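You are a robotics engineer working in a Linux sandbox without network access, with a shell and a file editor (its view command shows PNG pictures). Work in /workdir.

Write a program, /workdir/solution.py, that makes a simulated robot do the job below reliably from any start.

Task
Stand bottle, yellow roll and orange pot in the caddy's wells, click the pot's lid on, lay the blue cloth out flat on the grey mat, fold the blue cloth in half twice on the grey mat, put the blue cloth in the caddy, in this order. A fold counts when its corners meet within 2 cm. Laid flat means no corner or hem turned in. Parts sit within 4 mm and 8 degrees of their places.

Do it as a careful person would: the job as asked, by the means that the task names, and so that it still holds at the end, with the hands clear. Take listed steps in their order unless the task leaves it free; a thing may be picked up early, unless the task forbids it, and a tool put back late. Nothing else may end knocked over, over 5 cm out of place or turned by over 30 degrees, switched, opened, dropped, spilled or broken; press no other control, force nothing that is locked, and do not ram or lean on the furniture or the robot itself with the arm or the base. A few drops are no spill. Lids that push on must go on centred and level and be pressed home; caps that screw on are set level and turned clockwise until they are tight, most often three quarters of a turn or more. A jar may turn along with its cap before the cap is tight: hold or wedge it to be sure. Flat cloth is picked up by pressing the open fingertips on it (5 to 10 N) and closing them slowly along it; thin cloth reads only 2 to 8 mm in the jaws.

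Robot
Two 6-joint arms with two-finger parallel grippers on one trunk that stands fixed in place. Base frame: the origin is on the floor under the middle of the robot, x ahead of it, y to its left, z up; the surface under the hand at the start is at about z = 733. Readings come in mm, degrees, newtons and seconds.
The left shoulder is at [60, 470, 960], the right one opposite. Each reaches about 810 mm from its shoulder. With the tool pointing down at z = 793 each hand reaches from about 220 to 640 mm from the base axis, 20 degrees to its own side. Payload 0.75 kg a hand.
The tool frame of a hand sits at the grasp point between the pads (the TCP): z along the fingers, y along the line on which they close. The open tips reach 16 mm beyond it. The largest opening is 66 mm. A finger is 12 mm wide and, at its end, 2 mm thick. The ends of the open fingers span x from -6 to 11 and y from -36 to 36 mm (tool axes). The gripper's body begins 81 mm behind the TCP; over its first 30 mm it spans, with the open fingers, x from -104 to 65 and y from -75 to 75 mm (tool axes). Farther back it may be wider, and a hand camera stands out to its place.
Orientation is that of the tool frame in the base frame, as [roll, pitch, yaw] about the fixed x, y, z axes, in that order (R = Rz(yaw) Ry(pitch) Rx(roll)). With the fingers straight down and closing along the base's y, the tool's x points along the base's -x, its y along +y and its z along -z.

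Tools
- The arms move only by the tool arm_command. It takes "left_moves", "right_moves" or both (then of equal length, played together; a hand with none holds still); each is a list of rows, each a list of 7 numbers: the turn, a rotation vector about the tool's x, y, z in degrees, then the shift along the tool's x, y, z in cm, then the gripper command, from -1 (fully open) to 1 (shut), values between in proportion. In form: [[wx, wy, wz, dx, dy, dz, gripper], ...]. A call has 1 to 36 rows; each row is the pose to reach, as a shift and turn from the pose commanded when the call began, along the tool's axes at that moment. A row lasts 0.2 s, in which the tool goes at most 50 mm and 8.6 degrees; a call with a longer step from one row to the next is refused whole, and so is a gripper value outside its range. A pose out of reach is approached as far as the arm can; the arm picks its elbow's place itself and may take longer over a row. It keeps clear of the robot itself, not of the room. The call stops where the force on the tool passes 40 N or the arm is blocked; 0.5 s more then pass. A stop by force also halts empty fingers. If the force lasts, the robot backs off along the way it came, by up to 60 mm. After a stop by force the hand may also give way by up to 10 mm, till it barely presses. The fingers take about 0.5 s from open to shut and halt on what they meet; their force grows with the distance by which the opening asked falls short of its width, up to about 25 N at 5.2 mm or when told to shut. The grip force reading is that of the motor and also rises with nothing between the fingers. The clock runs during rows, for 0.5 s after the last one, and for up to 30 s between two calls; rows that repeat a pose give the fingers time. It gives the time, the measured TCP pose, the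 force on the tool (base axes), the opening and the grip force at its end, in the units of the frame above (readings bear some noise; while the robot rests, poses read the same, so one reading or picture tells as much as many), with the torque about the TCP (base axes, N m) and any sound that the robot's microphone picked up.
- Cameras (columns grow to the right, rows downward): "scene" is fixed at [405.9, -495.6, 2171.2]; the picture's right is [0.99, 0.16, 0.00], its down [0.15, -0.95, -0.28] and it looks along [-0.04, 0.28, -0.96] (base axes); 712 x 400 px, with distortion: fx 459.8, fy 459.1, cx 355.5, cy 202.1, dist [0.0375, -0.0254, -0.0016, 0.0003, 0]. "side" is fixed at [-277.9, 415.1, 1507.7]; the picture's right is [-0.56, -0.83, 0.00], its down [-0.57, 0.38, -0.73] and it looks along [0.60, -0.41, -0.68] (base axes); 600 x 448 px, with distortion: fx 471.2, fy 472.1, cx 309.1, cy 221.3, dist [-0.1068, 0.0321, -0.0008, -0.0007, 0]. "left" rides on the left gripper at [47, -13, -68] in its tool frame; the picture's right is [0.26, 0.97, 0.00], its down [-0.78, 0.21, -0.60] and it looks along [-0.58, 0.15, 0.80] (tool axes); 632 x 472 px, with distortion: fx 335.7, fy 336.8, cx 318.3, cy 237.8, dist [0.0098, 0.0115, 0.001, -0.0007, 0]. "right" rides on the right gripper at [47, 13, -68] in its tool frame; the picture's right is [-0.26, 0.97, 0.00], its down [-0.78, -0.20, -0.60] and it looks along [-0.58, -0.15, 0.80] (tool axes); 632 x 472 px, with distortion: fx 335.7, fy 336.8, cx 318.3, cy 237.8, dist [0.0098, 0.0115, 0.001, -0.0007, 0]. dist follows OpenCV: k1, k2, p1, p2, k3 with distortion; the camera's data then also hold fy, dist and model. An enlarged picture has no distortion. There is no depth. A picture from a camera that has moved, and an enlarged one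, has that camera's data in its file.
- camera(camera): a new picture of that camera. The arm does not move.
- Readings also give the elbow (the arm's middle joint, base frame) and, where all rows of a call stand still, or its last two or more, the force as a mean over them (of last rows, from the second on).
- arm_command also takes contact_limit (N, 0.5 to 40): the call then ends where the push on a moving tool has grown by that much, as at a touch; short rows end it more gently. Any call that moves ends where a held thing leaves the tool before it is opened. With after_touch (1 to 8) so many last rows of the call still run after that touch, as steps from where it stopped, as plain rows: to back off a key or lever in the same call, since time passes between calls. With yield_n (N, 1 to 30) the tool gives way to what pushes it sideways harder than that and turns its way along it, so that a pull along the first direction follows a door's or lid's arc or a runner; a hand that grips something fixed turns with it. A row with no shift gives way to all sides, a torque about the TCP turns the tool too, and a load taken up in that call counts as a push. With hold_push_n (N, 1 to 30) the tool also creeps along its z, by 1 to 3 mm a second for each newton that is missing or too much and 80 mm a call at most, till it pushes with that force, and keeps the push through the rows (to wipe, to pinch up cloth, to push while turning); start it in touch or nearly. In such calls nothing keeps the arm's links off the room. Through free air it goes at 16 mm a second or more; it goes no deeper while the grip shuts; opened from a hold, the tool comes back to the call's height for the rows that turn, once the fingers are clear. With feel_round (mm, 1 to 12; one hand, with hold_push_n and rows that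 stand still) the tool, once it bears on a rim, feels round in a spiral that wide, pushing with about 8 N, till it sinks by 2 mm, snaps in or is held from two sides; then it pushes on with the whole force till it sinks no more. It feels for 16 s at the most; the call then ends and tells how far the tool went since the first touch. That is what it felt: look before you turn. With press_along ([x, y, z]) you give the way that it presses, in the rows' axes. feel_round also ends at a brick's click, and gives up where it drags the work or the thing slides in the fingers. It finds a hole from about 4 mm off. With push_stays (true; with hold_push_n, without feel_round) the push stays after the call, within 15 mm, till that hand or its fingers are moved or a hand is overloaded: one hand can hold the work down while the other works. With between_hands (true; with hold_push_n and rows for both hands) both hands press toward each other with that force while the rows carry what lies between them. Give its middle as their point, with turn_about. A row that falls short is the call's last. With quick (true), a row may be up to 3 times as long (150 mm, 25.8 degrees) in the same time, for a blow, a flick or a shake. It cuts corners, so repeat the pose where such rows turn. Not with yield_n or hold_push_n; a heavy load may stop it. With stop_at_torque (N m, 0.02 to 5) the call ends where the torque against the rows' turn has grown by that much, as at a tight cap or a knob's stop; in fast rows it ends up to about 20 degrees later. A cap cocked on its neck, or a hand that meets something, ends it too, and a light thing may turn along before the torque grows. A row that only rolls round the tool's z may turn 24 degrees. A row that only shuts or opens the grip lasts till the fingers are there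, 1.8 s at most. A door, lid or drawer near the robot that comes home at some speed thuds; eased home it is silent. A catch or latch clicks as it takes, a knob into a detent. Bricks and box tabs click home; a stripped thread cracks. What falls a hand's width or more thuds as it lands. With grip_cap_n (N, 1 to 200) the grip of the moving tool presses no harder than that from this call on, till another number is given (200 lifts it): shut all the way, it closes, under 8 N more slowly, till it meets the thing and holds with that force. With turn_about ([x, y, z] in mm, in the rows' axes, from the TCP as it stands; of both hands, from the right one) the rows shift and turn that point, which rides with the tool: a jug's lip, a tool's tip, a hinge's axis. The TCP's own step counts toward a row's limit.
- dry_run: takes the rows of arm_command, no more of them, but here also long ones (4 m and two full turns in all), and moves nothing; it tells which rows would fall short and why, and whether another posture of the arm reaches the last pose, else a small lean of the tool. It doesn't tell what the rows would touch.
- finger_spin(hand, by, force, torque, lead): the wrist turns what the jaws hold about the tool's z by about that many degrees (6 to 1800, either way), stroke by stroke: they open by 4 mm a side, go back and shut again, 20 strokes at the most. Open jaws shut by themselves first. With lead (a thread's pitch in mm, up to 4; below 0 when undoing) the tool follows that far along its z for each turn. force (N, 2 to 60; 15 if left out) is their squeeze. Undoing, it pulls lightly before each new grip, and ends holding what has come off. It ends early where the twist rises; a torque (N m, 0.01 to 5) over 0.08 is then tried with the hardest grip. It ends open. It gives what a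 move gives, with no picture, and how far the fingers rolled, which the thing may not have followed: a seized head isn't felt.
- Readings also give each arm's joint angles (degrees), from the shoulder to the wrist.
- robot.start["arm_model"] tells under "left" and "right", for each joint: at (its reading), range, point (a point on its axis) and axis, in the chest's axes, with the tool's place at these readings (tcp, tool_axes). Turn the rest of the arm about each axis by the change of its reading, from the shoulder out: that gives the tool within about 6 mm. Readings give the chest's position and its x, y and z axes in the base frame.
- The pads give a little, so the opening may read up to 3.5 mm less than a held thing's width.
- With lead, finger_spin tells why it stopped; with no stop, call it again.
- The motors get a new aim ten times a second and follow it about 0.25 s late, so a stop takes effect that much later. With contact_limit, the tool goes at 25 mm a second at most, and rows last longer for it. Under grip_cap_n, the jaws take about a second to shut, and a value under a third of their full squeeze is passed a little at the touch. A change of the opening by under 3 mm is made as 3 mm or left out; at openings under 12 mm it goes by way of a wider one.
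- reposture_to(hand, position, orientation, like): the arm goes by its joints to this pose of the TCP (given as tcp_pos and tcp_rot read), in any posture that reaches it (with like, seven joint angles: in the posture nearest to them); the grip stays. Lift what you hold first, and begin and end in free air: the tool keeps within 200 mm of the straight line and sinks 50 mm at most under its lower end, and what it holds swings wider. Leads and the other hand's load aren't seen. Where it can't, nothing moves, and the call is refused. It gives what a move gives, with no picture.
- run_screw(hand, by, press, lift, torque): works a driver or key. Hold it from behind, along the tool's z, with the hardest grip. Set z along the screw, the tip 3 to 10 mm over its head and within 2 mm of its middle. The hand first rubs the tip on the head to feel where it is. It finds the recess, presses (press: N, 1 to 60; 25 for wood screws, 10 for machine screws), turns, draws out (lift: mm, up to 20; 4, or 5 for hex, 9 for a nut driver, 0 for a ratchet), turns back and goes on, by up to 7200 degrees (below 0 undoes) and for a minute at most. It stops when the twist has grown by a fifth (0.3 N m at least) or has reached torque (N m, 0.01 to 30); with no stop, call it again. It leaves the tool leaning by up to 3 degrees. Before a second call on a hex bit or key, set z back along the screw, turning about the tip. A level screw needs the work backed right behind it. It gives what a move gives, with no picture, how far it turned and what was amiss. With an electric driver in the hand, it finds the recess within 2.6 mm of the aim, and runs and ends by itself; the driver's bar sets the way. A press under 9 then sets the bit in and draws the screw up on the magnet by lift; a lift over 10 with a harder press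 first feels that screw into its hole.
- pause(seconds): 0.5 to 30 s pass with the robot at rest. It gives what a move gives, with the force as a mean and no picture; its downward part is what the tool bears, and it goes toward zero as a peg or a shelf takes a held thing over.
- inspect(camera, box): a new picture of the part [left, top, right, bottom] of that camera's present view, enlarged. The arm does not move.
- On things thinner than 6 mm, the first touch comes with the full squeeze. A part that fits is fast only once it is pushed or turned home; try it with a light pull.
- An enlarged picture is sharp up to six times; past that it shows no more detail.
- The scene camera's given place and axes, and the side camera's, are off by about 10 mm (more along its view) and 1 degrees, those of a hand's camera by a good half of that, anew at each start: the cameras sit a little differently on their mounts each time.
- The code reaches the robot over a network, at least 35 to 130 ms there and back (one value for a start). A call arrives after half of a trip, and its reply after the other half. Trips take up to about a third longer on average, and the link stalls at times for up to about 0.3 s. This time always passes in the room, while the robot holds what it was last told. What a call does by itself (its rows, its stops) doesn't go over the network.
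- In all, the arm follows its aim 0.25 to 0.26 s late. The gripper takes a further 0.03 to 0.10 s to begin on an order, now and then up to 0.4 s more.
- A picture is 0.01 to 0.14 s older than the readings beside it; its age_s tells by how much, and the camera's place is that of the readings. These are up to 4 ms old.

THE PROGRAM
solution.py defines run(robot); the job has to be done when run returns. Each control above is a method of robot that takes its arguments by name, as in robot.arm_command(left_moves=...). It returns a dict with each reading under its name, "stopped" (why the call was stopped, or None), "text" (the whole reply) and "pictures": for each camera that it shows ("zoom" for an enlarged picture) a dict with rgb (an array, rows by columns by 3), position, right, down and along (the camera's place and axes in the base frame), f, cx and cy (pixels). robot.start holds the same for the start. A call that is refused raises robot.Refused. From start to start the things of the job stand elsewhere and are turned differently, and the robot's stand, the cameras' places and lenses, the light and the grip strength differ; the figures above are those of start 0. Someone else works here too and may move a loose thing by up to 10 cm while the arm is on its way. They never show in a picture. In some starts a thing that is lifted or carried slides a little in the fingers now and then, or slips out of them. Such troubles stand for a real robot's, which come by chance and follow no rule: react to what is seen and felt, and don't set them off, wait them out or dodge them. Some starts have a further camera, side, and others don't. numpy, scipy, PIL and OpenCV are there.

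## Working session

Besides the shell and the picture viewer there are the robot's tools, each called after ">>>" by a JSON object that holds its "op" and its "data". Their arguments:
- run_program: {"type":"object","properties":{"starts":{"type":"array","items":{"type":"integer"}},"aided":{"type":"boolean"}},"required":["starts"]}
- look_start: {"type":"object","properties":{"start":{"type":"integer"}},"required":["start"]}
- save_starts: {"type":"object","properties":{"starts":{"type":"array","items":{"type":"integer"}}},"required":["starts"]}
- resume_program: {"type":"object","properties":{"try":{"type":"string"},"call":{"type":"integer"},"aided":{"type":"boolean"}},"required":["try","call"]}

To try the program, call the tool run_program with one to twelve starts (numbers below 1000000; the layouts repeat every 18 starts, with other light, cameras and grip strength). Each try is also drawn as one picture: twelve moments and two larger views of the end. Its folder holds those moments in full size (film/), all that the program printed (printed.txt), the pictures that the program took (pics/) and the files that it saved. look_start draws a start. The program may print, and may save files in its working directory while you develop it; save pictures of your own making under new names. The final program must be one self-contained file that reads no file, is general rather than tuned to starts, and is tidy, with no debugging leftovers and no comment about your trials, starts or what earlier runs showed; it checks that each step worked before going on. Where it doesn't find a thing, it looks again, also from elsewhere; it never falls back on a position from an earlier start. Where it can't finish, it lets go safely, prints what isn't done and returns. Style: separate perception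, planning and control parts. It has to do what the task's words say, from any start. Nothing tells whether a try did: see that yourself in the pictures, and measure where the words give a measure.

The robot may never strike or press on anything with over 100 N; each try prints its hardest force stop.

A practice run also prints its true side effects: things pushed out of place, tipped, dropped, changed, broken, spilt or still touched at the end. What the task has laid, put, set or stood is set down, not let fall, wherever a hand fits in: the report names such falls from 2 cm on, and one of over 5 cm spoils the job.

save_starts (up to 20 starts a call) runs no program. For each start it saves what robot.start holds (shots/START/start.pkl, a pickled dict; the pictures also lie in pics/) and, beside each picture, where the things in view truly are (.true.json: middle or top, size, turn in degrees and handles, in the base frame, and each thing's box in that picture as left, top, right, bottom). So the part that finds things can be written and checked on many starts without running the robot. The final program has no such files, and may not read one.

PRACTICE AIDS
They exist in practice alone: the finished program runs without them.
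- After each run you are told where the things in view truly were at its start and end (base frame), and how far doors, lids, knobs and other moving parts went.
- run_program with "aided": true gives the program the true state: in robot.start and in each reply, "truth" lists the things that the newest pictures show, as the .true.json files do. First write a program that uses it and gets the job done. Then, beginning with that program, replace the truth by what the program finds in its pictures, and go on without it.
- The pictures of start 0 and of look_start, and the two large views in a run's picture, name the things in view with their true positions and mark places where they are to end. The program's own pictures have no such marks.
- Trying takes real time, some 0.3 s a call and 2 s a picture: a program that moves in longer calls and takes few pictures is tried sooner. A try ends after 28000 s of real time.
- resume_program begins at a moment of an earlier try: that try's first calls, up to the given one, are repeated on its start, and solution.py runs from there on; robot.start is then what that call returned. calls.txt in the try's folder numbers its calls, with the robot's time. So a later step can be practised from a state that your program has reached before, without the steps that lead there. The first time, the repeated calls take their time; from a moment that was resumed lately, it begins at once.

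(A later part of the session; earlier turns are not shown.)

```bash
cd /workdir && cat src/45_cloth_planning.py
```

```text
# =============================================================================
# Planning: holds on the cloth
# =============================================================================

HALF_SIDE = CLOTH_SIDE / 2
LAYER = 1.45
HEM_DEPTH = 14.0
CORNER_INSET = 17.0
SWEEP = 20.0
NO_PLAN = (np.inf, None)


def cheapest(plans):
    """Of (cost, plan) pairs, the one that costs least."""
    return min(plans, key=lambda plan: plan[0], default=NO_PLAN)


def by_cost(plans):
    return sorted(plans, key=lambda plan: plan[0])


def tips_pose(tips, yaw, lean):
    pose = hand_pose(tips, yaw, lean)
    return shifted(pose, -pose[:3, :3] @ TIPS)


def holding_pose(arm, tips, yaw, lean, obstacles):
    """The hand with its tips at the point, leaning out as far as the arm's length and the wall ask."""
    outward = heading(arm.kinematics.azimuth(tips))
    for more in range(0, 91, 2):
        pose = tips_pose(tips, yaw, lean + more * outward)
        if arm.kinematics.reaches(pose, 14) and obstacles.wall_clearance(apply(pose, HAND_BODY)) > 10:
            return pose
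    return within_reach(arm, tips_pose(tips, yaw, lean + 60 * outward))


class Jaws:
    """How open fingertips stand on the cloth, closing along the given way.

    At a hem of so many layers, the inner finger pins the cloth at the anchor, while the outer one,
    rolled down to the mat, closes on it from outside. On the cloth's face both close on the anchor.
    """

    def __init__(self, anchor, way, opening, layers=0, depth=0.0, loose=False):
        self.anchor, self.way, self.opening = anchor, way, opening
        self.layers, self.depth, self.loose = layers, depth, loose

    @property
    def edge(self):
        """The point of the cloth's edge that the jaws take."""
        return self.anchor - self.depth * self.way

    def middle(self, opening):
        return self.anchor - (self.layers > 0) * self.way * opening / 2

    def roll(self, opening):
        return min(13.0, math.degrees(math.atan2(LAYER * self.layers, opening + 2)))

    def swept(self):
        """Points of the mat that the closing jaws clear of cloth."""
        patch = plan_grid((2, -22), (self.depth - 10, 22), 1.0).reshape(-1, 2)
        return apply(plan_pose(self.edge, bearing(self.way), CLOTH_Z), at_height(patch, 0))

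    def wider(self):
        deeper = 2.0 * (self.layers > 0)
        return Jaws(self.anchor + deeper * self.way, self.way, self.opening + 4, self.layers, self.depth + deeper, self.loose)


class Pinch:
    """One hand's way of putting the jaws on the cloth."""

    def __init__(self, arm, jaws, yaw, lean):
        self.arm, self.jaws, self.yaw, self.lean = arm, jaws, yaw, lean

    def pose(self, z=CLOTH_Z, opening=None):
        jaws = self.jaws
        opening = jaws.opening if opening is None else opening
        return tips_pose(at_height(jaws.middle(opening), z), self.yaw,
                         self.lean * heading(self.yaw) + jaws.roll(opening) * jaws.way)

    def closing_pose(self, opening):
        """The pose to aim at while pressing and closing: a pressing arm gives way along its reach and its lean."""
        drift = 6 * heading(self.arm.kinematics.azimuth(at_height(self.jaws.anchor, 0))) + 0.3 * self.lean * heading(self.yaw)
        closed = np.clip(2.5 - 2.5 * opening / self.jaws.opening, 0, 1)
        return shifted(self.pose(CLOTH_Z + 5, opening), at_height(-closed * drift, 0))

    def is_possible(self, obstacles):
        poses = (self.pose(CLOTH_Z - 10), self.pose(CLOTH_Z - 10, 0), self.pose(CLOTH_Z + 40))
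        return (all(self.arm.kinematics.reaches(pose, 10) for pose in poses)
                and all(obstacles.hand_clearance(self.pose(CLOTH_Z, width), width + 10) > 5 for width in (self.jaws.opening, 0))
                and trunk_clearance(poses[0]) > 0)


def hem_jaws(cloth, point, along, layers=1, depth=HEM_DEPTH, loose=False):
    """Ways to set the jaws across the hem at the point, each with its cost."""
    inward = left_of(along) * np.sign(left_of(along) @ (cloth.centre - point))
    ways = [(turn, heading(bearing(inward) + turn)) for turn in (0, 15, -15, 30, -30)]
    return [(0.8 * abs(turn), Jaws(cloth.entry(point, way, depth), way, depth + 13, layers, depth, loose)) for turn, way in ways]


def spot_jaws(spot):
    return [(0.0, Jaws(spot, heading(way), 34.0)) for way in range(0, 180, 20)]


def plan_pinches(arm, jaws_plans, facing, obstacles, most=40):
    """The cheapest pinches that the arm can make with such jaws, upright and facing that way if it may be."""
    plans = [(cost + 0.2 * abs(lean) + 0.012 * lean ** 2 + 0.15 * abs(wrap(yaw - facing)), Pinch(arm, jaws, yaw, lean))
             for cost, jaws in jaws_plans for yaw in (bearing(jaws.way) + 90, bearing(jaws.way) - 90)
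             for lean in range(-36, 41, 4)]
    return list(itertools.islice((plan for plan in by_cost(plans) if plan[1].is_possible(obstacles)), most))


def plan_pair(lefts, rights, serves=lambda pinches: True):
    """The cost and the pinches of the cheapest pair that leaves room between the hands and serves its purpose."""
    pairs = by_cost((left[0] + right[0], (left[1], right[1])) for left in lefts for right in rights)
    roomy = (pair for pair in pairs if room_between([pinch.pose() for pinch in pair[1]]) > 10)
    return next((pair for pair in itertools.islice(roomy, 25) if serves(pair[1])), NO_PLAN)


class Bar:
    """The edge by which one hand or both carry the cloth. Its way is square to it, with the left hand on its left."""

    CHANGES = range(-16, 29, 4)

    def __init__(self, pinches, obstacles, way=None):
        self.pinches, self.obstacles = pinches, obstacles
        self.arms = [pinch.arm for pinch in pinches]
        first, last = pinches[0].jaws.anchor, pinches[-1].jaws.anchor
        self.middle, self.length = (first + last) / 2, norm(last - first)
        self.way = bearing(last - first) + 90 if way is None else way
        self.room = np.inf

    def _hand(self, pinch, middle, z, way, change):
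        """A hand's pose, leaning in by so much more than it did when it pinched, and how far it clears the table's things."""
        inward, turn = pinch.arm.side * heading(way - 90), wrap(pinch.yaw - self.way)
        lean = (pinch.jaws.layers > 0) * pinch.lean * heading(way + turn) + change * inward
        pose = holding_pose(pinch.arm, at_height(middle - self.length / 2 * inward, z), way + turn, lean, self.obstacles)
        return pose, self.obstacles.hand_clearance(pose, 30)

    def poses(self, middle, z, way, beyond=0.0):
        """The hands' poses, in a posture that also serves so far on along the way; the least room is noted."""
        shift, hands, best = beyond * heading(way), {}, (-np.inf, None)
        for changes in sorted(itertools.product(self.CHANGES, repeat=len(self.arms)), key=lambda c: np.dot(c, c)):
            for key in set(zip(self.pinches, changes)) - set(hands):
                hands[key] = self._hand(key[0], middle + shift, z, way, key[1])
            poses, rooms = zip(*(hands[key] for key in zip(self.pinches, changes)))
            if min(rooms) > best[0]:
                best = max(best, (min(*rooms, room_between(poses) - 4), poses), key=lambda plan: plan[0])
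            if best[0] > 8:
                break
        self.room = min(self.room, best[0])
        return {arm: shifted(pose, -at_height(shift, 0)) for arm, pose in zip(self.arms, best[1])}


def raised(stop, shift):
    return {arm: shifted(pose, shift) for arm, pose in stop.items()}


# =============================================================================
# Planning: spreading the cloth
# =============================================================================

def flat_place(mat):
    """Where the middle of the spread cloth is to lie: within reach, clear of the wall, a side near both arms."""
    return mat.point(np.clip(445 - mat.centre[0], -22, 12), 22 if mat.centre[1] > 0 else -8)


def is_flat(quad, leeway):
    """Whether the outline is the whole cloth's; a leeway of 1 lets slight wrinkles pass."""
    return (quad.lengths.min() > CLOTH_SIDE - 7 - 5 * leeway and quad.skew < 4.5 + 4 * leeway
            and quad.blunt.max() < 6 + 2 * leeway and quad.waviness < 6 + 2 * leeway and quad.cloth.spread > 0.95)


def is_on_mat(cloth, mat):
    return np.abs(mat.local(cloth.outline)).max() < MAT_SIDE / 2


class Lay:
    """One turn at spreading: the cloth is pinched, hung up and laid down along a way, its lower edge trailing."""

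    def __init__(self, kind, end, way, drop, drag, longest=0.0, backwards=False):
        self.kind, self.end, self.way, self.drop, self.drag, self.longest = kind, end, way, drop, drag, longest
        self.along = heading(way + 180 * backwards)
        self.start, self.top = end - (drop + drag) * self.along, MAT_Z + drop + 25
        self.pinches = None

    def by(self, pinches):
        self.pinches = pinches
        return self if pinches else None

    def landing(self, bar):
        return bar.poses(self.end, MAT_Z + 6, self.way, SWEEP * (self.along @ heading(self.way)))

    def stops(self, bar):
        touching, last = self.start + (self.drag + 20) * self.along, self.landing(bar)
        stops = [(self.start, self.top), (self.start, self.top - 15), (touching, self.top - 45),
                 ((touching + self.end) / 2 - 5 * self.along, MAT_Z + self.drop / 2 - 6)]
        return [bar.poses(xy, z, self.way) for xy, z in stops] + [raised(last, at_height(-14 * self.along, 6)), last]

    def is_possible(self, pinches, obstacles):
        bar = Bar(pinches, obstacles)
        bar.length = max(bar.length, self.longest - 40)
        self.landing(bar)
        return bar.room > 3


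class SpreadPlanner:
    """Chooses the next turn from the cloth's outline.

    Trailed by any point, a cloth ends in a true corner; trailed by that, it shows a diagonal.
    Laid by the diagonal it is a triangle, whose sides are hems. Laid by a hem it is spread.
    """

    def __init__(self, arms, mat):
        self.arms, self.mat = arms, mat
        self.last, self.best, self.stalled, self.misses = None, 0.0, 0, 0

    def plan(self, cloth, obstacles):
        self.cloth, self.obstacles = cloth, obstacles
        if self.last == "side" and not self.misses:
            self.stalled = 0 if cloth.spread > self.best + 0.03 else self.stalled + (1 if cloth.spread > 0.85 else 3)
        self.best = max(self.best, cloth.spread)
        choices = []
        if self.stalled < 6 and self.misses < 3:
            if cloth.spread > 0.62:
                choices.append(self._by_side)
            if self.last == "diagonal":
                choices.append(self._by_apex)
            else:
                choices.append(self._by_diagonal)
        for choice in choices + [self._by_tip]:
            lay = choice()
            if lay:
                return lay
        raise Failure("the cloth lies out of both hands' reach")

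    def note(self, lay, held):
        self.misses = 0 if held else self.misses + 1
        if held:
            self.last = lay.kind
            if lay.kind != "side":
                self.best, self.stalled = 0.0, 0

    def _flat_lay(self, depth, longest, backwards=False):
        end = flat_place(self.mat) + (HALF_SIDE - depth) * heading(self.mat.yaw + 180 * backwards)
        return Lay("side", end, self.mat.yaw, CLOTH_SIDE - depth, 45, longest, backwards)

    def _pair(self, lay, ends, jaws_at):
        """The cost and the pinches for the lay, on two ends of a line; jaws_at takes an end and the way to the other."""
        left, right = sorted(ends, key=lambda end: -end[1])
        return plan_pair(*(plan_pinches(arm, jaws_at(end, unit(other - end)), bearing(other - end), self.obstacles)
                           for arm, end, other in zip(self.arms, (left, right), (right, left))),
                         lambda pinches: lay.is_possible(pinches, self.obstacles))

    def _by_side(self):
        """By the straight side that looks most like a whole hem."""
        cloth, sides, best = self.cloth, [], NO_PLAN
        for first, last in itertools.permutations(cloth.corners(150), 2):
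            length, along = norm(last.point - first.point), unit(last.point - first.point)
            crooked = np.abs((cloth.between(first, last) - first.point) @ left_of(along)).max()
            if 225 < length < CLOTH_SIDE + 20 and crooked < 30:
                doubt = sum(0.3 * max(abs(corner.angle - 90) - 15, 0) for corner in (first, last))
                doubt += 0.3 * abs(CLOTH_SIDE - length) + 0.7 * crooked + 0.25 * abs(wrap(bearing(along) + 90))
                sides.append((doubt, (first.point, last.point)))
        for doubt, ends in by_cost(sides):
            if doubt < best[0]:
                whole = norm(ends[0] - ends[1]) > CLOTH_SIDE - 14
                lay = self._flat_lay(HEM_DEPTH, 0.0 if whole else CLOTH_SIDE - 2 * CORNER_INSET + 8, self.stalled % 2 == 0)
                cost, pinches = self._pair(lay, ends, lambda end, along: hem_jaws(cloth, end + CORNER_INSET * along, along))
                best = cheapest([best, (cost + doubt, lay.by(pinches))])
        return best[1]

    def _by_apex(self):
        """By one end of the triangle and the upper layer at its apex."""
        cloth, ends = self.cloth, self.cloth.ends()
        heights = np.abs((cloth.outline - ends[0].point) @ left_of(unit(ends[1].point - ends[0].point)))
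        apex = cloth.outline[heights > heights.max() - 12].mean(0)
        spot = apex + (36 + 6 * self.misses) * unit(cloth.centre - apex)
        lay = self._flat_lay(23, CLOTH_SIDE + 7)
        return lay.by(cheapest(self._pair(lay, (end.point + 22 * end.inward, spot), lambda end, _: spot_jaws(end))
                               for end in ends)[1])

    def _by_diagonal(self):
        ends = self.cloth.ends()
        if norm(ends[0].point - ends[1].point) < 350:
            return None
        lay = Lay("diagonal", np.array([500.0, self.mat.centre[1] + 70]), 0.0, 200, 45, 375)
        spots = [end.point + (22 + 5 * self.misses) * end.inward for end in ends]
        return lay.by(self._pair(lay, spots, lambda end, _: spot_jaws(end))[1])

    def _by_tip(self):
        """By the sharpest tip on the right; the right hand only brings the cloth into the left one's reach."""
        cloth = self.cloth
        tips = cloth.corners() + [cloth.corner_at(index) for index in range(0, len(cloth.outline), 80)]
        tips.sort(key=lambda tip: tip.angle + 0.4 * tip.point[1])
        for arm in self.arms:
            plans = (plan_pinches(arm, spot_jaws(tip.point + (22 + 4 * self.misses) * tip.inward), bearing(tip.inward),
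                                  self.obstacles, 1) for tip in tips)
            pinches = [plan[0][1] for plan in itertools.islice(filter(None, plans), 1 + self.misses // 2)]
            if pinches and arm.side > 0:
                return Lay("tip", np.array([400.0, min(self.mat.centre[1] + 370, 360)]), 90.0, 380, 15).by(pinches[-1:])
            if pinches:
                return Lay("tip", np.array([400.0, self.mat.centre[1] + 60]), 90.0, 200, 0).by(pinches[-1:])
        return None


# =============================================================================
# Planning: folding the cloth
# =============================================================================

def near_edge(mat):
    """How near to the robot cloth may lie on the mat with room for the hands before it."""
    return max(mat.centre[0] - 165, 295)


class Fold:
    """Both hands take the near side by its ends, draw the cloth in, and turn that side over on to the far one.

    Layers that have met don't slide on each other, so the arch's height decides where the crease comes to lie.
    Sides and lifts are kept as pairs: for the left hand's end, then for the right hand's.
    """

    # Stops of the arch, by the layers held: how far before the target side the tips are, and how high.
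    ARCHES = {1: ((132, 114), (90, 96), (53, 63), (28, 32), (13, 8)),
              2: ((138, 114), (98, 96), (64, 63), (42, 34), (26, 11))}
    DRAWN = (208, 140)
    DEPTHS = {1: HEM_DEPTH, 2: 28.0}
    INSIDE = 6.0

    def __init__(self, quad, layers, end, mat):
        self.quad, self.layers, self.end = quad, layers, end
        self.source, self.target = np.array(quad.side(3)), np.array(quad.side(1)[::-1])
        self.across = unit(self.target.mean(0) - self.source.mean(0))
        self.target += self.across * (near_edge(mat) + 10 + HALF_SIDE - self.target[:, 0].mean())
        self.lifts, self.pinches = np.zeros(2), None

    def plan(self, arms, obstacles):
        """Choose the pinches, the hands of the second fold with their slim sides together; whether there are any."""
        along, choices, second = unit(self.source[1] - self.source[0]), [], self.layers == 2
        for end, (arm, corner, inward) in enumerate(zip(arms, self.source, (along, -along))):
            jaws = hem_jaws(self.quad.cloth, corner + CORNER_INSET * inward, inward, self.layers,
                            self.DEPTHS[self.layers], second and end == self.end)
            choices.append(plan_pinches(arm, jaws, bearing(inward) + 180 * second, obstacles))
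        self.pinches = plan_pair(*choices, lambda pinches: self._is_possible(Bar(pinches, obstacles)))[1]
        return self.pinches is not None

    def _is_possible(self, bar):
        self.drawing_stops(bar), self.arch_stops(bar)
        return bar.room > 3

    @property
    def way(self):
        return bearing(self.target[1] - self.target[0]) + 90

    def outward(self, end):
        return unit(self.target[end] - self.target[1 - end])

    def _over_target(self, bar):
        """Where the bar's middle belongs on the target side, reckoned from the end whose corners matter most.

        The first fold leaves its upper layer a little inside at that end: the second one then takes
        both layers there, and the lower one has the longer way round the new crease.
        """
        edge = np.mean([pinch.jaws.edge for pinch in bar.pinches], 0)
        inset = (edge - self.source[self.end]) @ unit(self.source[1 - self.end] - self.source[self.end])
        return self.target[self.end] - (inset + self.INSIDE * (self.layers == 1)) * self.outward(self.end)

    def drawing_stops(self, bar):
        back, height = self.DRAWN
        return [bar.poses(bar.middle, MAT_Z + 70, bar.way),
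                bar.poses(self._over_target(bar) - back * self.across, MAT_Z + height, bar.way)]

    def arch_stops(self, bar):
        arch, stops = self.ARCHES[self.layers], []
        for back, height in arch:
            last = height == arch[-1][1]
            poses = bar.poses(self._over_target(bar) - back * self.across, MAT_Z + height, self.way, SWEEP * last)
            for pinch, corner, lift in zip(bar.pinches, self.source, self.lifts):
                deeper = (pinch.jaws.anchor - corner) @ heading(bar.way) - self.DEPTHS[self.layers]
                rise = (lift - deeper / 2) * (not last) * height / arch[0][1]
                poses[pinch.arm] = shifted(poses[pinch.arm], at_height(-deeper * self.across, rise))
            stops.append(poses)
        return stops

    def aim_again(self, cloth):
        """Take the target side from the outline of what still lies on the mat, where that shows it whole."""
        along = unit(self.target[1] - self.target[0])
        side = cloth.line_near(self.target[0] + 25 * along, self.target[1] - 25 * along, 45)
        corners = []
        for point in self.target:
            point = crossing(side, (point, self.across))
            corners.append(crossing(side, cloth.line_near(point - 15 * self.across, point - 55 * self.across, 35)))
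        if (abs(norm(corners[1] - corners[0]) - norm(self.target[1] - self.target[0])) < 20
                and all(abs(cloth.depth(corner)) < 12 for corner in corners)):
            self.target = np.array(corners)

    def follow(self, offsets):
        """Move the target's ends by what the hands' cameras saw: so far ahead and so far outward."""
        self.target = self.target + [ahead * heading(self.way) + out * self.outward(end)
                                     for end, (ahead, out) in enumerate(np.nan_to_num(offsets))]


def is_folded(quad, sides):
    """Whether the outline is that of even layers with such a length along x and along y."""
    excess = quad.lengths - np.tile(sides, 2)
    return -9 < excess.min() and excess.max() < 11 and quad.blunt.max() < 13 and quad.waviness < 10 and quad.skew < 8


def is_packed(quad):
    """Whether the outline is still that of the twice folded cloth, after it has been handled."""
    return 0.21 < quad.cloth.spread < 0.3 and quad.blunt.max() < 18 and quad.waviness < 14


def uncovered_end(quad):
    """The end, 0 for left and 1 for right, at which a skew cloth's near half falls short of its far half."""
    near_right, far_right, far_left, near_left = quad.corners
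    return int(norm(far_left - near_right) < norm(far_right - near_left))


class Turn:
    """Both hands slide the half-folded cloth a quarter round, which brings the given end of it before the robot."""

    def __init__(self, arms, quad, end, goal, obstacles):
        self.arms, self.obstacles = arms, obstacles
        self.start, self.goal, self.yaws, self.lean = quad.corners.mean(0), goal, (0, 0), 0
        self.yaw = bearing(quad.corners[0] - quad.corners[3]) + 90
        self.angle = (-93 if end else 93) - self.yaw
        far = np.clip(550 - goal[0], 35, 75)
        self.spots = (far, far / 2 - 142) if end else (142 - far / 2, -far)

    def poses(self, share):
        yaw, middle = self.yaw + share * self.angle, self.start + share * (self.goal - self.start)
        poses = {}
        for arm, spot, turn in zip(self.arms, self.spots, self.yaws):
            tips = at_height(middle + spot * (1 + 0.02 * share) * heading(yaw + 90), CLOTH_Z)
            poses[arm] = holding_pose(arm, tips, yaw + turn, self.lean * heading(arm.kinematics.azimuth(tips)), self.obstacles)
        return poses

    def stops(self, count=25):
        return [self.poses(share) for share in np.linspace(0, 1, count)]

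    def _cost(self, stance):
        self.yaws, self.lean = stance
        stops = self.stops(5)
        room = min(min(room_between(list(stop.values())), *(self.obstacles.hand_clearance(pose, 0) for pose in stop.values()),
                       *map(trunk_clearance, stop.values())) for stop in stops)
        wound = [np.array([arm.unwound(yaw_and_lean(stop[arm])[0], stop[arm]) for stop in stops]) for arm in self.arms]
        lean = max(norm(yaw_and_lean(pose)[1]) for stop in stops for pose in stop.values())
        return np.inf if room < 5 or np.abs(np.diff(wound)).max() > 90 else lean + self.lean - min(room, 20)

    def plan(self):
        """Choose how the hands stand to the cloth; whether they can make the turn."""
        stances = itertools.product(itertools.product(range(0, 360, 90), repeat=2), (8, 18))
        cost, (self.yaws, self.lean) = cheapest((self._cost(stance), stance) for stance in stances)
        return cost < np.inf


def plan_turn(arms, quad, end, mat, obstacles):
    """A turn to the place nearest to the robot's middle that leaves room for the second fold."""
    def serves(middle):
        strip = Cloth(middle + rectangle(HALF_SIDE, HALF_SIDE / 2))
        return Fold(Quad(strip), 2, 0, mat).plan(arms, obstacles)

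    for y in (0, 15, 30, 45, 60, -15):
        goal = np.array([near_edge(mat) + HALF_SIDE + 5, y])
        turn = Turn(arms, quad, end, goal, obstacles)
        if abs(y - mat.centre[1]) < 95 and serves(goal - (0, 12)) and turn.plan():
            return turn
    return None


# =============================================================================
# Planning: laying the folded cloth in the tray
# =============================================================================

class Stowing:
    """One hand takes the folded cloth by the corner where all layers join, and draws it in over a corner of the tray.

    The layers line up as they trail, and the rims open out the side corners.
    """

    DEPTH = 32.0
    HANGING = 195.0
    # Stops of the way in: how far beyond the tray's middle the tips are, and how high over its floor.
    WAY_IN = ((-150, 195), (-70, 150), (0, 85), (48, 40), (74, 16), (87, 8))

    def __init__(self, pinch, caddy, way, obstacles):
        self.pinch, self.way, self.obstacles = pinch, way, obstacles
        self.bar = Bar([pinch], obstacles, bearing(-pinch.jaws.way))
        self.places = [caddy.point(TRAY_CENTRE, FLOOR_Z + height) + at_height(beyond * heading(way), 0)
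                       for beyond, height in self.WAY_IN]

    def way_over(self):
        """Peel the cloth off the mat and carry it, hanging clear of all, to the outside of the tray."""
        bar, inward, start = self.bar, self.pinch.jaws.way, self.places[0][:2]
        high = self.obstacles.top(np.linspace(bar.middle + 90 * inward, start, 12), 60).max() + self.HANGING
        return [bar.poses(bar.middle + 30 * inward, MAT_Z + 70, bar.way), bar.poses(bar.middle + 90 * inward, high, bar.way),
                bar.poses(start, high, self.way)]

    def way_in(self):
        return [self.bar.poses(place[:2], place[2], self.way) for place in self.places]

    def cost(self):
        arm = self.pinch.arm
        poses = [stop[arm] for stop in self.way_in()]
        lean = max(norm(yaw_and_lean(pose)[1]) for pose in poses)
        turn = arm.unwound(yaw_and_lean(poses[0])[0], poses[0]) - arm.unwound(self.pinch.yaw, self.pinch.pose())
        cramped = max(0.0, 2 - self.bar.room) + max(0.0, 7 - self.obstacles.wall_clearance(self.places[0][None]) / 10)
        return lean + 0.05 * abs(turn) + 0.03 * norm(self.places[0][:2] - self.bar.middle) + 5 * cramped


def plan_stowing(arm, quad, end, caddy, obstacles):
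    """The easiest stowing that doesn't come from the side of the wells, or None."""
    corner = quad.corners[3 * end]
    jaws = hem_jaws(quad.cloth, corner, left_of(unit(quad.corners.mean(0) - corner)), 3, Stowing.DEPTH)[:1]
    wells = bearing(caddy.point((0, 0)) - caddy.point(TRAY_CENTRE))
    pinches = plan_pinches(arm, jaws, arm.kinematics.azimuth(at_height(corner, 0)), obstacles)
    each_way_round = {pinch.yaw: (cost, pinch) for cost, pinch in reversed(pinches)}.values()
    plans = [(cost, Stowing(pinch, caddy, wells + turn, obstacles)) for cost, pinch in each_way_round for turn in (45, -45)]
    return cheapest((cost + plan.cost(), plan) for cost, plan in plans)[1]


def overhang(cloth, caddy):
    """How far the cloth's outline goes beyond the tray's floor."""
    return np.abs(apply(inverse(caddy.pose), at_height(cloth.outline, 0))[:, :2] - TRAY_CENTRE).max() - TRAY_HALF


def plan_centring(arm, cloth, caddy, obstacles):
    """Stops on which the shut fingertips slide the cloth to the middle of the tray, or None."""
    spots = at_height(np.linspace(cloth.centre, caddy.point(TRAY_CENTRE)[:2], 10), CLOTH_Z)
    ways = [[holding_pose(arm, spot, arm.kinematics.azimuth(spot) + turn, np.zeros(2), obstacles) for spot in spots]
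            for turn in range(-90, 91, 30)]
    lack, way = cheapest((-min(obstacles.hand_clearance(pose, 0) for pose in way), way) for way in ways)
    return [{arm: pose} for pose in way] if lack < -3 else None
```

```bash
cd /workdir && cat src/80_cloth.py src/90_job.py
```

```text
# =============================================================================
# Control: holding the cloth
# =============================================================================

class ClothHands:
    """Pinching, carrying, stretching and letting go of the cloth."""

    PRESS = 8.0

    def __init__(self, rig):
        self.rig = rig

    @staticmethod
    def holds(arm):
        return arm.aim_opening < 1 and arm.opening > 0.8

    def _pinch(self, pinches):
        rig = self.rig
        rig.play({p.arm: [(p.arm.aim, p.jaws.opening)] for p in pinches})
        rig.touch_down({p.arm: p.pose() for p in pinches}, self.PRESS)
        for rows in (9, 4, 4):
            tracks = {p.arm: [(p.closing_pose(width), width) for width in np.linspace(p.arm.opening, 0, rows + 1)[1:]]
                      for p in pinches}
            if rig.play(tracks, hold_push_n=self.PRESS):
                break
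        rig.lift_off({p.arm: p.pose(CLOTH_Z + 32, 0) for p in pinches})

    def _left_behind(self, pinch):
        """Whether a lower layer still lies where the jaws have swept the hem away."""
        return pinch.jaws.loose and cloth_share(self.rig.hand_view(pinch.arm), pinch.jaws.swept()) > 0.2

    def pinch(self, pinches, attempts=3):
        """Take hold with each hand; where one of them can't, all let go."""
        self.rig.travel({p.arm: p.pose(CLOTH_Z + 40) for p in pinches}, height=880, opening=pinches[0].jaws.opening)
        for _ in range(attempts):
            empty = [p for p in pinches if not self.holds(p.arm)]
            self._pinch(empty)
            for p in empty:
                if not self.holds(p.arm):
                    p.jaws = p.jaws.wider()
                elif self._left_behind(p):
                    self.put_back(p, 8.0)
            if all(self.holds(p.arm) for p in pinches):
                return True
        for p in pinches:
            if self.holds(p.arm):
                self.put_back(p)
        return False

    def put_back(self, pinch, further=0.0):
        self.rig.go(pinch.arm, shifted(pinch.pose(CLOTH_Z + 4, 0), at_height(further * pinch.jaws.way, 0)),
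                    speed=60, pressing=True)
        self.release([pinch.arm], -pinch.jaws.way)

    def carry(self, stops, speed=150.0, **options):
        """Go through stops that give a pose for each arm; whether the hands still hold the cloth."""
        arms = list(stops[0])
        if not self.rig.move({arm: [stop[arm] for stop in stops] for arm in arms}, speed=speed, rest=1, **options):
            self.rig.move(stops[-1], speed=speed, rest=1, **options)
        return all(map(self.holds, arms))

    def stretch(self, bar, middle, z, way, longest):
        """Draw the hands apart till the cloth holds them back, and leave the bar just that long."""
        rig, step, reached = self.rig, 7.0, None
        while bar.length < longest and all(map(self.holds, bar.arms)):
            bar.length += step
            rig.move(bar.poses(middle, z, way), speed=60, rest=1, pressing=True)
            before, reached = reached, norm(rig.left.tips - rig.right.tips)
            if before is not None and reached - before < 0.45 * step:
                bar.length = reached - 1.0
                break

    def release(self, arms, along, sweep=SWEEP):
        """Open so that the held hem falls on along the way, then lift the fingers off."""
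        steps = ((0.1, 0, 8), (0.25, 0, 16), (0.5, 0, 30), (0.5, 0, 30), (0.8, 3, 30), (1, 14, 30), (1, 45, 40))
        self.rig.play({arm: [(within_reach(arm, shifted(arm.aim, at_height(out * sweep * along, up))), width)
                             for out, up, width in steps] for arm in arms}, pressing=True)

    def lay(self, lay, obstacles):
        """Pinch the cloth, hang it up and lay it down; False if it couldn't be pinched."""
        if not self.pinch(lay.pinches, 2 if len(lay.pinches) == 2 else 1):
            return False
        bar = Bar(lay.pinches, obstacles, None if len(lay.pinches) == 2 else lay.pinches[0].yaw + 150)
        half_turned = bar.way + wrap(lay.way - bar.way) / 2
        self.carry([bar.poses(bar.middle, 880, bar.way), bar.poses((bar.middle + lay.start) / 2, lay.top, half_turned),
                    bar.poses(lay.start, lay.top, lay.way)], speed=200)
        self.stretch(bar, lay.start, lay.top, lay.way, lay.longest)
        self.carry(lay.stops(bar), pressing=True)
        self.release(bar.arms, lay.along)
        return True

    def stow(self, stowing):
        """Take the pinched cloth to the tray and lay it down there."""
        if self.carry(stowing.way_over(), speed=120):
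            self.carry(stowing.way_in(), speed=70, pressing=True)
        self.release([stowing.pinch.arm], heading(stowing.way), 4.0)

    def slide(self, stops):
        """Slide the cloth along under the shut fingertips."""
        rig, arms = self.rig, list(stops[0])
        rig.travel(raised(stops[0], 40 * UP), height=880, opening=0)
        rig.touch_down(raised(stops[0], 2 * UP), 3.0)
        rig.play({arm: [(shifted(stop[arm], 7 * UP), 0) for stop in stops[1:]] for arm in arms}, hold_push_n=3.0)
        rig.lift_off({arm: shifted(arm.aim, 50 * UP) for arm in arms})


# =============================================================================
# Control: spreading, folding and stowing the cloth
# =============================================================================

class ClothWork:
    def __init__(self, rig, table):
        self.rig, self.table, self.mat, self.hands = rig, table, table.mat, ClothHands(rig)

    def look(self):
        """With the arms out of the way, find the cloth and the caddy."""
        rig, mat, table = self.rig, self.mat, self.table
        park(rig)
        table.cloth_posts = []
        table.follow_caddy()
        low = np.array([205, table.caddy.point(TRAY_CENTRE)[1] - 160])
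        high = mat.centre + (MAT_SIDE / 2 + WALL_BEYOND_MAT, 480)
        for camera in rig.fixed_views:
            cloth = find_cloth(table.zone_view((low, high), camera), low, high)
            if cloth:
                return self._sight(cloth.outline.min(0) - 30, cloth.outline.max(0) + 30, camera) or cloth
        raise Failure("the cloth was not found")

    def _sight(self, low, high, camera="scene"):
        view = self.rig.close_up(box_points((low[0], high[0]), (low[1], high[1]), (CLOTH_Z, CLOTH_Z), 1000), camera)
        return find_cloth(view, low, high)

    def spread(self, turns=30):
        planner = SpreadPlanner(self.rig.arms, self.mat)
        nearly = 0
        for _ in range(turns):
            cloth = self.look()
            if cloth.spread > 0.93:
                if is_flat(Quad(cloth), min(nearly / 3, 1.0)) and is_on_mat(cloth, self.mat):
                    return Quad(cloth)
                nearly += 1
            obstacles = self.table.obstacles()
            lay = planner.plan(cloth, obstacles)
            planner.note(lay, self.hands.lay(lay, obstacles))
        raise Failure("the cloth could not be laid flat")

    def _follow(self, fold, bar):
        """Let the fold's target follow the corners that the hands' cameras see; how far they have gone."""
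        offsets = np.array([find_corner(self.rig.hand_view(arm), fold.target[end], heading(fold.way), fold.outward(end))
                            for end, arm in enumerate(bar.arms)])
        fold.follow(offsets)
        return np.nan_to_num(offsets)

    def _fold(self, fold):
        """Make the fold, lifting it off and laying it anew while it drags the lower layer along; whether it came out even."""
        hands = self.hands
        if not hands.pinch(fold.pinches):
            return False
        bar = Bar(fold.pinches, self.table.obstacles())
        hands.carry(fold.drawing_stops(bar), speed=90)
        around = np.concatenate([fold.target + 50 * fold.across, fold.target - 75 * fold.across])
        cloth = self._sight(around.min(0) - 35, around.max(0) + 35)
        if cloth:
            fold.aim_again(cloth)
        for again in range(4):
            if again:
                hands.carry(fold.arch_stops(bar)[-2::-1], speed=100, pressing=True)
            hands.carry(fold.arch_stops(bar)[:-1], speed=100, pressing=True)
            aside = self._follow(fold, bar)[fold.end, 1]
            hands.carry(fold.arch_stops(bar)[-1:], speed=60, pressing=True)
            dragged = self._follow(fold, bar)[:, 0]
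            if dragged.mean() < 4 and abs(aside) < 6:
                break
            fold.lifts += 0.6 * max(dragged.mean(), 0)
        hands.release(bar.arms, heading(fold.way))
        return dragged.max() < 8

    def _folded(self, sides):
        quad = Quad(self.look())
        return quad if is_folded(quad, sides) else None

    def fold_twice(self, quad, end):
        """Fold the flat cloth in half, turn it and fold it again; the outline of the folded cloth if all came out even."""
        arms = self.rig.arms
        first = Fold(quad, 1, end, self.mat)
        quad = first.plan(arms, self.table.obstacles()) and self._fold(first) and self._folded((HALF_SIDE, CLOTH_SIDE))
        turn = quad and plan_turn(arms, quad, end, self.mat, self.table.obstacles())
        if not turn:
            return None
        self.hands.slide(turn.stops())
        quad = self._folded((CLOTH_SIDE, HALF_SIDE))
        second = quad and Fold(quad, 2, end, self.mat)
        if not (second and second.plan(arms, self.table.obstacles()) and self._fold(second)):
            return None
        return self._folded((HALF_SIDE, HALF_SIDE))

    def stow(self, quad, end):
        """Lay the folded cloth in the tray; whether it lies wholly inside and is still folded."""
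        table, hands, arm = self.table, self.hands, self.rig.right
        for _ in range(5):
            if overhang(quad.cloth, table.caddy) < 60:
                stops = plan_centring(arm, quad.cloth, table.caddy, table.obstacles())
                if stops:
                    hands.slide(stops)
            else:
                stowing = plan_stowing(arm, quad, end, table.caddy, table.obstacles())
                if not (stowing and is_on_mat(quad.cloth, self.mat)):
                    return False
                if hands.pinch([stowing.pinch]):
                    if table.caddy_stayed():
                        hands.stow(stowing)
                    else:
                        hands.put_back(stowing.pinch)
            quad = Quad(self.look())
            if not is_packed(quad):
                return False
            if overhang(quad.cloth, table.caddy) < 1:
                return True
        return False

    def pack(self, rounds=6):
        """Spread, fold and stow the cloth, beginning anew whenever a step comes out badly."""
        for _ in range(rounds):
            quad = self.spread()
            end = uncovered_end(quad)
            quad = self.fold_twice(quad, end)
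            if quad and self.stow(quad, end):
                return
            print("The cloth is not neatly folded; spreading it again")
        raise Failure("the cloth would not stay neatly folded")


# =============================================================================
# The job
# =============================================================================

def let_go(rig):
    """Set down whatever the hands hold where it is, and take them away."""
    for arm in rig.arms:
        arm.start_afresh(arm.command)
        if ClothHands.holds(arm):
            down = shifted(arm.aim, UP * (CLOTH_Z + 5 - arm.tips[2]))
            rig.go(arm, within_reach(arm, down), speed=60, contact_limit=12)
            rig.set_opening([arm], min(arm.opening + 25, FULL_OPENING), pressing=True)
    park(rig)


def pack_caddy(rig, undone):
    """Do the steps in their order, striking each off the list once it is seen to be done."""
    table = Table(rig, calibrate(rig))
    stower = Stower(rig, table)
    table.survey()
    for part in PARTS:
        stower.stow(part)
        undone.remove(part.name)
    ClothWork(rig, table).pack()
    undone.remove("cloth")
    table.survey()
    for part in PARTS:
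        undone.append(part.name)
        stower.stow(part)
        undone.remove(part.name)


def run(robot):
    rig, undone = Rig(robot), [part.name for part in PARTS] + ["cloth"]
    try:
        pack_caddy(rig, undone)
        print("The caddy is packed")
    except Exception as trouble:
        print(f"Stopped: {trouble}. Not in the caddy as asked: {', '.join(undone)}")
        try:
            let_go(rig)
        except robot.Refused as refusal:
            print(f"The hands could not be taken away: {refusal}")
```

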